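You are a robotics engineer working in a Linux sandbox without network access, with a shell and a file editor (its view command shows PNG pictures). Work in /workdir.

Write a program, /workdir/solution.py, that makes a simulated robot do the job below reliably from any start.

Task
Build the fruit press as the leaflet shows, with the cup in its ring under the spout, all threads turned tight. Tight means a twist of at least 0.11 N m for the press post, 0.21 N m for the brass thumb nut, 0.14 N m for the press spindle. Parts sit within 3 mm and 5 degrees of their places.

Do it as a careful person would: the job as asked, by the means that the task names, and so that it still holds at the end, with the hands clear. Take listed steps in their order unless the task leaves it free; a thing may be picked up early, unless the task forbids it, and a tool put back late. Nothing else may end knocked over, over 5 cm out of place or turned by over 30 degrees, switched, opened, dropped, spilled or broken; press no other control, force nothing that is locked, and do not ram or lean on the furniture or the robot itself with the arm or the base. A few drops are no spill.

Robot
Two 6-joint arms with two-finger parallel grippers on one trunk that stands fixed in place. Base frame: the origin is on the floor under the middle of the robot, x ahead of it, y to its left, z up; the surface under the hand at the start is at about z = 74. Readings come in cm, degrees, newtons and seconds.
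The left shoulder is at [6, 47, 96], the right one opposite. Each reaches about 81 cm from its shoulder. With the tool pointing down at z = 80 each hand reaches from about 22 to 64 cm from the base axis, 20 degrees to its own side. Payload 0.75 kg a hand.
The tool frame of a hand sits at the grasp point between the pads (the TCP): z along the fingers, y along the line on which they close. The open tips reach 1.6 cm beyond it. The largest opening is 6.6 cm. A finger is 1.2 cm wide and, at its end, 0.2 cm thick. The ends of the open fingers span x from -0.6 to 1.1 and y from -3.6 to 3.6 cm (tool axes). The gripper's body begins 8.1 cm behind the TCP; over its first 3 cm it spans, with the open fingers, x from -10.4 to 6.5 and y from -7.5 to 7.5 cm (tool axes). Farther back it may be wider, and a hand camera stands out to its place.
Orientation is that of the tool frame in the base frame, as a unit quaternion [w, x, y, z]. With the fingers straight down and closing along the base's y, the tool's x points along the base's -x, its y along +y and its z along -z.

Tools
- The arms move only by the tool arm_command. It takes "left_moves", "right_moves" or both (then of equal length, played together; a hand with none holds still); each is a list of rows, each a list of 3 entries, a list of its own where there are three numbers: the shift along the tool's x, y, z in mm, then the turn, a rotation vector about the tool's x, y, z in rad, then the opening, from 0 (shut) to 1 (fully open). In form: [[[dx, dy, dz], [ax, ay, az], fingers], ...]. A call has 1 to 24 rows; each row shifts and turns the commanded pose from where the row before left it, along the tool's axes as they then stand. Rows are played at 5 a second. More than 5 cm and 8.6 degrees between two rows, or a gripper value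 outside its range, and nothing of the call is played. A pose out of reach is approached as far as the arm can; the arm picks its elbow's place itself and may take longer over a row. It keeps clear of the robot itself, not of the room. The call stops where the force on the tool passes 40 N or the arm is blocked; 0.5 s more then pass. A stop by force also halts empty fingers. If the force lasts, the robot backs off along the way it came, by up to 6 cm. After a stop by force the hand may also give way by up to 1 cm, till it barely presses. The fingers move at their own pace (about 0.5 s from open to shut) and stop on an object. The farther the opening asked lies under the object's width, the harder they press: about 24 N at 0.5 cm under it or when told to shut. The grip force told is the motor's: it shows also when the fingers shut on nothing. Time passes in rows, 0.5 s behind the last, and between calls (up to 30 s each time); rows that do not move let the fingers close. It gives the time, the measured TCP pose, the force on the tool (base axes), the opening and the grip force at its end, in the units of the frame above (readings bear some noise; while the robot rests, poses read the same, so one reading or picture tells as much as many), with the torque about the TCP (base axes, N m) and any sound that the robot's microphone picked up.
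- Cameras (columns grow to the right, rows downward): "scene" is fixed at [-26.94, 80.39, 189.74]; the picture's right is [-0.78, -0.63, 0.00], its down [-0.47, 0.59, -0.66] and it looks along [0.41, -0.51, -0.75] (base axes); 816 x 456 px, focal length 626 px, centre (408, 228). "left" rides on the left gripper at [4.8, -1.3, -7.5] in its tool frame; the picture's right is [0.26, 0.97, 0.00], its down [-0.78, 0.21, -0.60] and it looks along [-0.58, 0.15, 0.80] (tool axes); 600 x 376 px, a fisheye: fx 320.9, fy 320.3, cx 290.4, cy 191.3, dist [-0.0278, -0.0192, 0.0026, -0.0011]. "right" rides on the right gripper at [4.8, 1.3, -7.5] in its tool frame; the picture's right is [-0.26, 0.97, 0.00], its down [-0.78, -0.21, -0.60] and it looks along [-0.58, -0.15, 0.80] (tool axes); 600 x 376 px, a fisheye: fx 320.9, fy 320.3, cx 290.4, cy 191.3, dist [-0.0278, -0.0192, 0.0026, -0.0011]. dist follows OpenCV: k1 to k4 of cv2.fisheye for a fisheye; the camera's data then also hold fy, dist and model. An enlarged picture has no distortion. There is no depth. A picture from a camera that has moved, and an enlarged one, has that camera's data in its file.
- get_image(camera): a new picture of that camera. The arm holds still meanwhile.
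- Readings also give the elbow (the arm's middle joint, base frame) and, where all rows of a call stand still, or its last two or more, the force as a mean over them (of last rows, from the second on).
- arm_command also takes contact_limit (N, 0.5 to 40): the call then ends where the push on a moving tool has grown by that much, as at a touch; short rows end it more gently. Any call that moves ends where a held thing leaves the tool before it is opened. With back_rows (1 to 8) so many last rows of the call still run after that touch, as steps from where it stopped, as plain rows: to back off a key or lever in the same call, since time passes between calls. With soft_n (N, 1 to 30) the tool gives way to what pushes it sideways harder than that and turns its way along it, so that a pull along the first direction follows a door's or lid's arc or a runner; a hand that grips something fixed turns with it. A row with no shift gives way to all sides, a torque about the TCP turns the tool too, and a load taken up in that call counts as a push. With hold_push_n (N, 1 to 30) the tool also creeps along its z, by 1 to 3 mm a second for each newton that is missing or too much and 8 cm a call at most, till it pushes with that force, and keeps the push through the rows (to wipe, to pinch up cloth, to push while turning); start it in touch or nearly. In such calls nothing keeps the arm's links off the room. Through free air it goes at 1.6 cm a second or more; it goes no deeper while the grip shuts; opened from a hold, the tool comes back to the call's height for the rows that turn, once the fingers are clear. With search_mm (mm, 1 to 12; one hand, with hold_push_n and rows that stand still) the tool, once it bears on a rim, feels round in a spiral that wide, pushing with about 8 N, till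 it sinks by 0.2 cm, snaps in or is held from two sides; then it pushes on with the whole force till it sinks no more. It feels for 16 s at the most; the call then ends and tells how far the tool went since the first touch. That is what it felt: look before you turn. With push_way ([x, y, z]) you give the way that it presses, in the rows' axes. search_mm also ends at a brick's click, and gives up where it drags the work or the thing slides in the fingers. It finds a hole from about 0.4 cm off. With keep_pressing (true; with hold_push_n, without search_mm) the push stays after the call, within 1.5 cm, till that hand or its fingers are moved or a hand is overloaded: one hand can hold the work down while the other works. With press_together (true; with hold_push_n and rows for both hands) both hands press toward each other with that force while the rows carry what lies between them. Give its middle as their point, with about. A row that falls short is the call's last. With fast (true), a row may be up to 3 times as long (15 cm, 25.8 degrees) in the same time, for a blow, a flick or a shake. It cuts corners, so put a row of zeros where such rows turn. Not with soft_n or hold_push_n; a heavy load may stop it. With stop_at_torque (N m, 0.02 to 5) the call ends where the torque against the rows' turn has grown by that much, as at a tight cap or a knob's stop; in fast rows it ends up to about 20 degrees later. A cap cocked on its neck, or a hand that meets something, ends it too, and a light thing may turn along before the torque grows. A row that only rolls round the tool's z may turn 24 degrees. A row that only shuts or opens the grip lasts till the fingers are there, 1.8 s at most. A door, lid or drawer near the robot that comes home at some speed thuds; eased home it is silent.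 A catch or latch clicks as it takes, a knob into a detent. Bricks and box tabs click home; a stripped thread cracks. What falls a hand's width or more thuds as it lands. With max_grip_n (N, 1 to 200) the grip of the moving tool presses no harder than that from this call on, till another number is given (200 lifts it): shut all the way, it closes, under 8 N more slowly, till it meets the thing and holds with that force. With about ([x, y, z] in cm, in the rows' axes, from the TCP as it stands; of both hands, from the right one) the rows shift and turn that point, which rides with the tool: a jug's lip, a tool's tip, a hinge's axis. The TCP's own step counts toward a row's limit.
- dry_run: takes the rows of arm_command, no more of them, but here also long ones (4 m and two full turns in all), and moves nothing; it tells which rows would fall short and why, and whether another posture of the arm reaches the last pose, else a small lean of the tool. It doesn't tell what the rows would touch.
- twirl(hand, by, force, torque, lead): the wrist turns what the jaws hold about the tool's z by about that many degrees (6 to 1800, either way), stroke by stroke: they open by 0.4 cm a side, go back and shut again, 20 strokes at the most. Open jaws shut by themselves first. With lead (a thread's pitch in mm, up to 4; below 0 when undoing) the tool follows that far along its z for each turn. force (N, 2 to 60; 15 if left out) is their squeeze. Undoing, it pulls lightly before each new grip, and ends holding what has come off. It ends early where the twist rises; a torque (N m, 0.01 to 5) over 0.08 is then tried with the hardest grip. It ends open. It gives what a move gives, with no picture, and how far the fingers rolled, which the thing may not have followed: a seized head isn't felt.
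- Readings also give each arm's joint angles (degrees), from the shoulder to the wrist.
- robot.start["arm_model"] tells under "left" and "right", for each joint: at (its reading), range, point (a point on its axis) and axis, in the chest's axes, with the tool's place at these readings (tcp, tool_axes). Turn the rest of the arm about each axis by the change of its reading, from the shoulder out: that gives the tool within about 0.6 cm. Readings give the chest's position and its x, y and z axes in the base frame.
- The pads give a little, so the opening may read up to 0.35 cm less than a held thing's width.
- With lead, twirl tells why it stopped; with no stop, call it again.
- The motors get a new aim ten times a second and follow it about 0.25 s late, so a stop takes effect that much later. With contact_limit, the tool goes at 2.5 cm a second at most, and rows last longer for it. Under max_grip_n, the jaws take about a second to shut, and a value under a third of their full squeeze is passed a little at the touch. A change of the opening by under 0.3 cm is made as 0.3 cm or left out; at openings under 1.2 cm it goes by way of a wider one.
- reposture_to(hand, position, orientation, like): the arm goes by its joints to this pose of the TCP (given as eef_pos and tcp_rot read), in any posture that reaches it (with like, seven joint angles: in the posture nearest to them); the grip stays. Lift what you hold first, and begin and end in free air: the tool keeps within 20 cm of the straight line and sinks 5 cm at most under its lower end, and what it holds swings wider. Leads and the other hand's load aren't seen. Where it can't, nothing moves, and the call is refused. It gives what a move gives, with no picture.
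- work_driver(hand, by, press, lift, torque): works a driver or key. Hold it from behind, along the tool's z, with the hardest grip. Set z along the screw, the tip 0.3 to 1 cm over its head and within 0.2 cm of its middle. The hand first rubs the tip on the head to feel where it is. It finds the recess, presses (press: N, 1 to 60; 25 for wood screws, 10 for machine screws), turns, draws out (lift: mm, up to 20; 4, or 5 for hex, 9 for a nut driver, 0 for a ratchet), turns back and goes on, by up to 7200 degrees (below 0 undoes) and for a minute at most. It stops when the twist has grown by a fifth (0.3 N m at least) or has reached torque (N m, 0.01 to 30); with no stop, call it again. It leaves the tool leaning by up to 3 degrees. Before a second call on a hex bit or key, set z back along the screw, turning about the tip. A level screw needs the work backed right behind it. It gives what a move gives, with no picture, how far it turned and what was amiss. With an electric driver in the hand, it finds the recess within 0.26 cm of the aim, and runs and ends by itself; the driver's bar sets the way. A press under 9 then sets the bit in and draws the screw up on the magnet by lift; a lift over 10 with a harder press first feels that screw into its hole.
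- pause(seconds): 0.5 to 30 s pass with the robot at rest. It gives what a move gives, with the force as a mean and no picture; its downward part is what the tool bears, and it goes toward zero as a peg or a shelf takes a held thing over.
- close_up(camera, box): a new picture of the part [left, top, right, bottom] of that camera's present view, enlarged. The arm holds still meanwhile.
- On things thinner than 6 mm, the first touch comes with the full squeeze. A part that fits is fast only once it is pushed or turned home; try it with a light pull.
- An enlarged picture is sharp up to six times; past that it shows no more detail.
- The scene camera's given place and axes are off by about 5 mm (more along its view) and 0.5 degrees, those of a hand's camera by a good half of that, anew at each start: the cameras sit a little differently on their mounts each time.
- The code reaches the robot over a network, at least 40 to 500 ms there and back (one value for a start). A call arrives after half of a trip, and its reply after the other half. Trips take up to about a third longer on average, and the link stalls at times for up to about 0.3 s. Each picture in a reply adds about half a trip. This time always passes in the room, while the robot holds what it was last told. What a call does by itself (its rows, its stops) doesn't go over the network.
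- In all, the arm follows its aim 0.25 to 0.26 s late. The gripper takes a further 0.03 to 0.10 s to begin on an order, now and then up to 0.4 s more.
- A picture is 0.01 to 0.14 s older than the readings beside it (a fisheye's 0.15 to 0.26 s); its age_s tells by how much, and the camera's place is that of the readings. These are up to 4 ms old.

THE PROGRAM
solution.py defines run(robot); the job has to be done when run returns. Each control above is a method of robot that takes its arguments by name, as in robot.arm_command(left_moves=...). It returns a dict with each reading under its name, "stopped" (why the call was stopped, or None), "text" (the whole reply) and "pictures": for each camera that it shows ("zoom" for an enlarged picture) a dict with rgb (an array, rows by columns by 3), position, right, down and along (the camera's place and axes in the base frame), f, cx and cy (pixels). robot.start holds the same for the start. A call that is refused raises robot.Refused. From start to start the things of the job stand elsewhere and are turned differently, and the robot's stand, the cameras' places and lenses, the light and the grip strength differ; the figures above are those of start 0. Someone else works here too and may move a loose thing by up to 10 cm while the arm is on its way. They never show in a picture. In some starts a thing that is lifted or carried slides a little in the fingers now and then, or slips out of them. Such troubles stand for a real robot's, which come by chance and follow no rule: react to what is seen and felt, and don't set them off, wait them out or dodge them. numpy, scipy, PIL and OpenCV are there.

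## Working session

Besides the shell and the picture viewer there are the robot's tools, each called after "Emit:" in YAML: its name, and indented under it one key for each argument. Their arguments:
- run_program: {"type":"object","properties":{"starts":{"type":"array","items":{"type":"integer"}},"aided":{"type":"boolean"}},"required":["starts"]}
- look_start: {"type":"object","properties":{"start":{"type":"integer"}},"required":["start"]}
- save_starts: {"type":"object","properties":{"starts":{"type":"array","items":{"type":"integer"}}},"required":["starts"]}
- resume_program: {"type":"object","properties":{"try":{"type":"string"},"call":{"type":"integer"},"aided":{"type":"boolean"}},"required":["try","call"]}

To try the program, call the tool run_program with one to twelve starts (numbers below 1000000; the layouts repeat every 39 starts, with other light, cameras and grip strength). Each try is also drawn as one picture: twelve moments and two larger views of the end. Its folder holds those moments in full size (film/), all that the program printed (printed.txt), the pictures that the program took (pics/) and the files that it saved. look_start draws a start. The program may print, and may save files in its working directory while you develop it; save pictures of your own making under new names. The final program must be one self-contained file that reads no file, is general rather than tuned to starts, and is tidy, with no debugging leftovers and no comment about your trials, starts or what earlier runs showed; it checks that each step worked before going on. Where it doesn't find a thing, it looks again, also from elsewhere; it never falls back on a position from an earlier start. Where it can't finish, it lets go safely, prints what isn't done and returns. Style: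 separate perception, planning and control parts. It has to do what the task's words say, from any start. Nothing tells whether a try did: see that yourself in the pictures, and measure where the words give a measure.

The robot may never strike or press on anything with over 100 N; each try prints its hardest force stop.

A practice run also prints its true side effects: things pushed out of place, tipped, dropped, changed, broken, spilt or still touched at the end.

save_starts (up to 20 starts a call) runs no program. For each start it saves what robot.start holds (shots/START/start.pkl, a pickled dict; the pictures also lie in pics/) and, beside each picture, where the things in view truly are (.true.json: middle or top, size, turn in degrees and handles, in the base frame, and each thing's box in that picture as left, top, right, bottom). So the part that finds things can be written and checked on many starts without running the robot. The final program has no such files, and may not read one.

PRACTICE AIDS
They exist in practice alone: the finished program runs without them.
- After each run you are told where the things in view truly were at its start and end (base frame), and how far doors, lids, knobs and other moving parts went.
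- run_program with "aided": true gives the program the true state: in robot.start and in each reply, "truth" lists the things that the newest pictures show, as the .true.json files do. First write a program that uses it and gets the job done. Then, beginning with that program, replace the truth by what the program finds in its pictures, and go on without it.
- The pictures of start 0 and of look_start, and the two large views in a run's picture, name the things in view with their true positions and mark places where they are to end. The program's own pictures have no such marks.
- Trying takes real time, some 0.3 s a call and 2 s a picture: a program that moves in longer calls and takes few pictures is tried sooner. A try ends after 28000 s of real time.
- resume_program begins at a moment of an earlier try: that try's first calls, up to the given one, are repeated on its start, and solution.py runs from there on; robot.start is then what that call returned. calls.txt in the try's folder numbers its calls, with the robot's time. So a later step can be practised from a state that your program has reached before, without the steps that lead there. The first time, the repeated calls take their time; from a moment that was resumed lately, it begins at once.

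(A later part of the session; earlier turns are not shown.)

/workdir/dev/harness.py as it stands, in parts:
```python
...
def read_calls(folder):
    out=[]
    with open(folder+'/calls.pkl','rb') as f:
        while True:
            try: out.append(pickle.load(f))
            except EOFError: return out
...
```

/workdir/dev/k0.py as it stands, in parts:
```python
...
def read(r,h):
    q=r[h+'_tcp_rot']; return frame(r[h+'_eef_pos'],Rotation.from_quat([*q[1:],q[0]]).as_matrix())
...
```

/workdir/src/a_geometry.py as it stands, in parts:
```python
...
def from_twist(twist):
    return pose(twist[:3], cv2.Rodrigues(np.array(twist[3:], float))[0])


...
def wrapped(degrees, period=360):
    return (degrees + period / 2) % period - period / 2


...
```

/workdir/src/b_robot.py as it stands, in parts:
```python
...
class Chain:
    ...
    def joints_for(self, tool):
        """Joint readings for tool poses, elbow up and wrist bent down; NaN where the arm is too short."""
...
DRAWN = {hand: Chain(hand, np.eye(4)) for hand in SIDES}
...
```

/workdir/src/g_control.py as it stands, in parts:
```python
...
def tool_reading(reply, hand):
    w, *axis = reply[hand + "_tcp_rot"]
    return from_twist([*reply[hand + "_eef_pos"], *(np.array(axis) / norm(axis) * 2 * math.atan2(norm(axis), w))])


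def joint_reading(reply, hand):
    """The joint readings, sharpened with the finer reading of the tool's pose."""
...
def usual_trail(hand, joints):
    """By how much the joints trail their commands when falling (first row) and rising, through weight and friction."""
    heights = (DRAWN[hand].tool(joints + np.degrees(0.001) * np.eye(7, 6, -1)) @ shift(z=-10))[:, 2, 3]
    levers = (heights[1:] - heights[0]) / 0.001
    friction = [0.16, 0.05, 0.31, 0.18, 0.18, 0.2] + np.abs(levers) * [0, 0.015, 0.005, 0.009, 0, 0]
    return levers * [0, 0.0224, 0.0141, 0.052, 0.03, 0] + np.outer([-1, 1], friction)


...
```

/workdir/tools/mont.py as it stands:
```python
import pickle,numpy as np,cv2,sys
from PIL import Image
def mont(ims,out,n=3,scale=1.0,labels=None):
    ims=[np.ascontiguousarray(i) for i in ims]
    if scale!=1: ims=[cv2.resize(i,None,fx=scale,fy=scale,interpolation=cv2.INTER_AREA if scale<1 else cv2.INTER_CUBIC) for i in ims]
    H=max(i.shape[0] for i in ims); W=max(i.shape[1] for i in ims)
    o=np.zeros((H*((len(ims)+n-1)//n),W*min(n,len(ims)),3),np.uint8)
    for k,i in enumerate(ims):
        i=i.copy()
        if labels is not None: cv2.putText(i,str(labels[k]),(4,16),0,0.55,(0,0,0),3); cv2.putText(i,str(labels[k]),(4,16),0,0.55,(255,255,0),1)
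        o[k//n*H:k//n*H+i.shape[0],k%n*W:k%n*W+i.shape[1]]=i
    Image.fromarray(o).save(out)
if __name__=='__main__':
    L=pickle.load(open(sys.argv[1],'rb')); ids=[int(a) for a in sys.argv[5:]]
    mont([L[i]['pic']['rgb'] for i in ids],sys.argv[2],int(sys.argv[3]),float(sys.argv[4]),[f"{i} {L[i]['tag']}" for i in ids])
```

```bash
cd /workdir; export OMP_NUM_THREADS=1 OPENBLAS_NUM_THREADS=1; cat > dev/t39.py <<'E'
exec(open('/workdir/dev/lib.py').read())
from scipy.spatial.transform import Rotation as Ro
for folder,hand in (('runs/031_start21','left'),('runs/031_start26','left'),('runs/031_start23','right'),('runs/020_start26','left')):
  C=read_calls(folder)
  for mode in ('exact',(1,3),(1,4),(2,4),(0,3),(2,3),'f32'):
    sent=None; R=[]
    for i,(n,kw,e) in enumerate(C):
        if n=='reposture_to' and kw['hand']==hand: sent=tool_reading({hand+'_tcp_rot':kw['orientation'],hand+'_eef_pos':kw['position']},hand)
        if n=='arm_command' and hand+'_moves' in kw and sent is not None:
            for r in kw[hand+'_moves']:
                a,b=np.array(r[0]),np.array(r[1])
                if isinstance(mode,tuple): a,b=a.round(mode[0]),b.round(mode[1])
                sent=sent@from_twist(np.r_[a/10,b])
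            if e.get('stopped'): break
            q=joint_reading(e,hand); d=wrapped(DRAWN[hand].joints_for(sent)-q)
            if np.isfinite(d).all(): R.append(d-usual_trail(hand,q).mean(0))
    R=np.array(R); print(folder,mode,np.sqrt((R**2).mean(0)),'last',np.median(R[-20:],0))
E
python dev/t39.py
```

```text
runs/031_start21 exact [0.18 1.04 1.84 0.24 1.44 0.64] last [-0.1  -1.63  3.18 -0.06 -2.39 -0.17]
runs/031_start21 (1, 3) [0.28 0.99 0.88 0.61 0.59 0.69] last [ 0.21 -1.14  0.65 -0.02 -0.26  0.02]
runs/031_start21 (1, 4) [0.19 0.93 0.68 0.29 0.57 0.51] last [ 0.17 -1.19  0.83 -0.18 -0.7   0.09]
runs/031_start21 (2, 4) [0.18 1.1  2.01 0.28 1.63 0.66] last [-0.06 -1.84  3.58 -0.17 -2.76 -0.2 ]
runs/031_start21 (0, 3) [0.83 1.88 4.5  0.79 2.62 1.25] last [ 0.2   2.79 -7.21 -0.01  4.39  0.23]
runs/031_start21 (2, 3) [0.22 1.13 1.95 0.6  1.45 0.78] last [-0.04 -1.73  3.41 -0.02 -2.39 -0.29]
runs/031_start21 f32 [0.18 1.04 1.84 0.24 1.44 0.64] last [-0.1  -1.63  3.18 -0.06 -2.39 -0.17]
runs/031_start26 exact [0.17 0.9  0.75 0.63 0.32 0.76] last [ 0.04  0.29 -1.09 -0.27  0.41  0.12]
runs/031_start26 (1, 3) [0.32 0.84 0.97 1.12 0.57 1.52] last [ 0.61 -0.54 -0.34 -1.31  0.72 -2.55]
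runs/031_start26 (1, 4) [0.18 0.81 0.48 0.36 0.3  0.56] last [ 0.23 -0.89  0.53 -0.11 -0.26  0.27]
runs/031_start26 (2, 4) [0.17 0.84 0.56 0.48 0.27 0.66] last [-0.   -0.06 -0.55 -0.11 -0.05  0.  ]
runs/031_start26 (0, 3) [1.43 3.41 5.47 1.53 2.57 2.86] last [-0.57  5.26 -9.5  -1.35  4.62 -3.97]
runs/031_start26 (2, 3) [0.26 0.85 1.08 0.97 0.64 1.48] last [ 0.39  0.35 -1.38 -1.31  0.93 -2.76]
runs/031_start26 f32 [0.17 0.9  0.75 0.63 0.32 0.76] last [ 0.04  0.29 -1.09 -0.27  0.41  0.12]
runs/031_start23 exact [0.48 0.89 0.84 0.44 0.4  0.59] last [-0.58 -0.95  1.12  0.06  0.03 -0.68]
runs/031_start23 (1, 3) [1.03 1.14 1.29 2.16 1.12 2.51] last [ 1.17 -1.08  1.23 -1.95 -0.55  3.45]
runs/031_start23 (1, 4) [0.23 0.9  0.67 0.28 0.41 0.47] last [ 0.09  0.21 -0.29 -0.    0.33  0.09]
runs/031_start23 (2, 4) [0.5  0.89 0.83 0.47 0.4  0.6 ] last [-0.61 -0.96  1.13  0.17 -0.01 -0.69]
runs/031_start23 (0, 3) [1.66 3.37 8.   3.51 7.61 4.88] last [ 3.35 -3.04 -4.62 -3.03  7.35  5.95]
runs/031_start23 (2, 3) [0.64 1.28 1.7  1.88 1.01 2.07] last [ 0.52 -1.86  2.4  -1.64 -0.81  2.6 ]
runs/031_start23 f32 [0.48 0.89 0.84 0.44 0.4  0.59] last [-0.58 -0.95  1.12  0.06  0.03 -0.68]
runs/020_start26 exact [0.15 0.8  0.62 0.2  0.42 0.31] last [-0.02  0.13  0.12 -0.04 -0.21  0.22]
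runs/020_start26 (1, 3) [0.22 1.6  2.62 0.68 1.38 1.04] last [-0.31  0.99 -1.87  1.11  1.02  0.84]
runs/020_start26 (1, 4) [0.14 0.82 0.63 0.17 0.44 0.27] last [-0.    0.26  0.22 -0.09 -0.17  0.09]
runs/020_start26 (2, 4) [0.14 0.8  0.62 0.19 0.4  0.27] last [-0.    0.21  0.01 -0.08  0.    0.07]
runs/020_start26 (0, 3) [ 0.7   7.29 12.54  0.88  5.62  1.44] last [ -0.53   9.89 -18.04   1.1    8.19  -0.  ]
runs/020_start26 (2, 3) [0.24 1.57 2.67 0.68 1.46 1.02] last [-0.3   0.97 -2.05  1.11  1.23  0.83]
runs/020_start26 f32 [0.15 0.8  0.62 0.2  0.42 0.31] last [-0.02  0.13  0.12 -0.04 -0.21  0.22]
```

```bash
cd /workdir; export OMP_NUM_THREADS=1 OPENBLAS_NUM_THREADS=1
python - <<'E'
import glob,cv2,sys,numpy as np
sys.path.insert(0,'/workdir/tools')
from mont import mont
fs=sorted(glob.glob('runs/031_start23/show/0263_measure*')+glob.glob('runs/031_start23/show/0357_measure*')+glob.glob('runs/031_start23/show/0378_measure*')+glob.glob('runs/031_start21/show/0250_measure*'))
ims=[]
for f in fs:
    im=cv2.imread(f)[...,::-1]; m=(im[...,0]<90)&(im[...,1]>200)&(im[...,2]>200); y,x=np.nonzero(m); c=(float(np.median(x)),float(np.median(y)))
    ims.append(cv2.resize(cv2.getRectSubPix(np.ascontiguousarray(im),(280,280),c),None,fx=1.35,fy=1.35,interpolation=cv2.INTER_CUBIC))
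mont(ims,'/tmp/m.png',4,1,[f.split('/')[-1][:-4] for f in fs])
E
```

```text
numpy/_core/fromnumeric.py:3860: RuntimeWarning: Mean of empty slice.
  return _methods._mean(a, axis=axis, dtype=dtype,
numpy/_core/_methods.py:144: RuntimeWarning: invalid value encountered in scalar divide
  ret = ret.dtype.type(ret / rcount)
bash:  5654 Segmentation fault         python - <<'E'
import glob,cv2,sys,numpy as np
sys.path.insert(0,'/workdir/tools')
from mont import mont
fs=sorted(glob.glob('runs/031_start23/show/0263_measure*')+glob.glob('runs/031_start23/show/0357_measure*')+glob.glob('runs/031_start23/show/0378_measure*')+glob.glob('runs/031_start21/show/0250_measure*'))
ims=[]
for f in fs:
    im=cv2.imread(f)[...,::-1]; m=(im[...,0]<90)&(im[...,1]>200)&(im[...,2]>200); y,x=np.nonzero(m); c=(float(np.median(x)),float(np.median(y)))
    ims.append(cv2.resize(cv2.getRectSubPix(np.ascontiguousarray(im),(280,280),c),None,fx=1.35,fy=1.35,interpolation=cv2.INTER_CUBIC))
mont(ims,'/tmp/m.png',4,1,[f.split('/')[-1][:-4] for f in fs])
E
```

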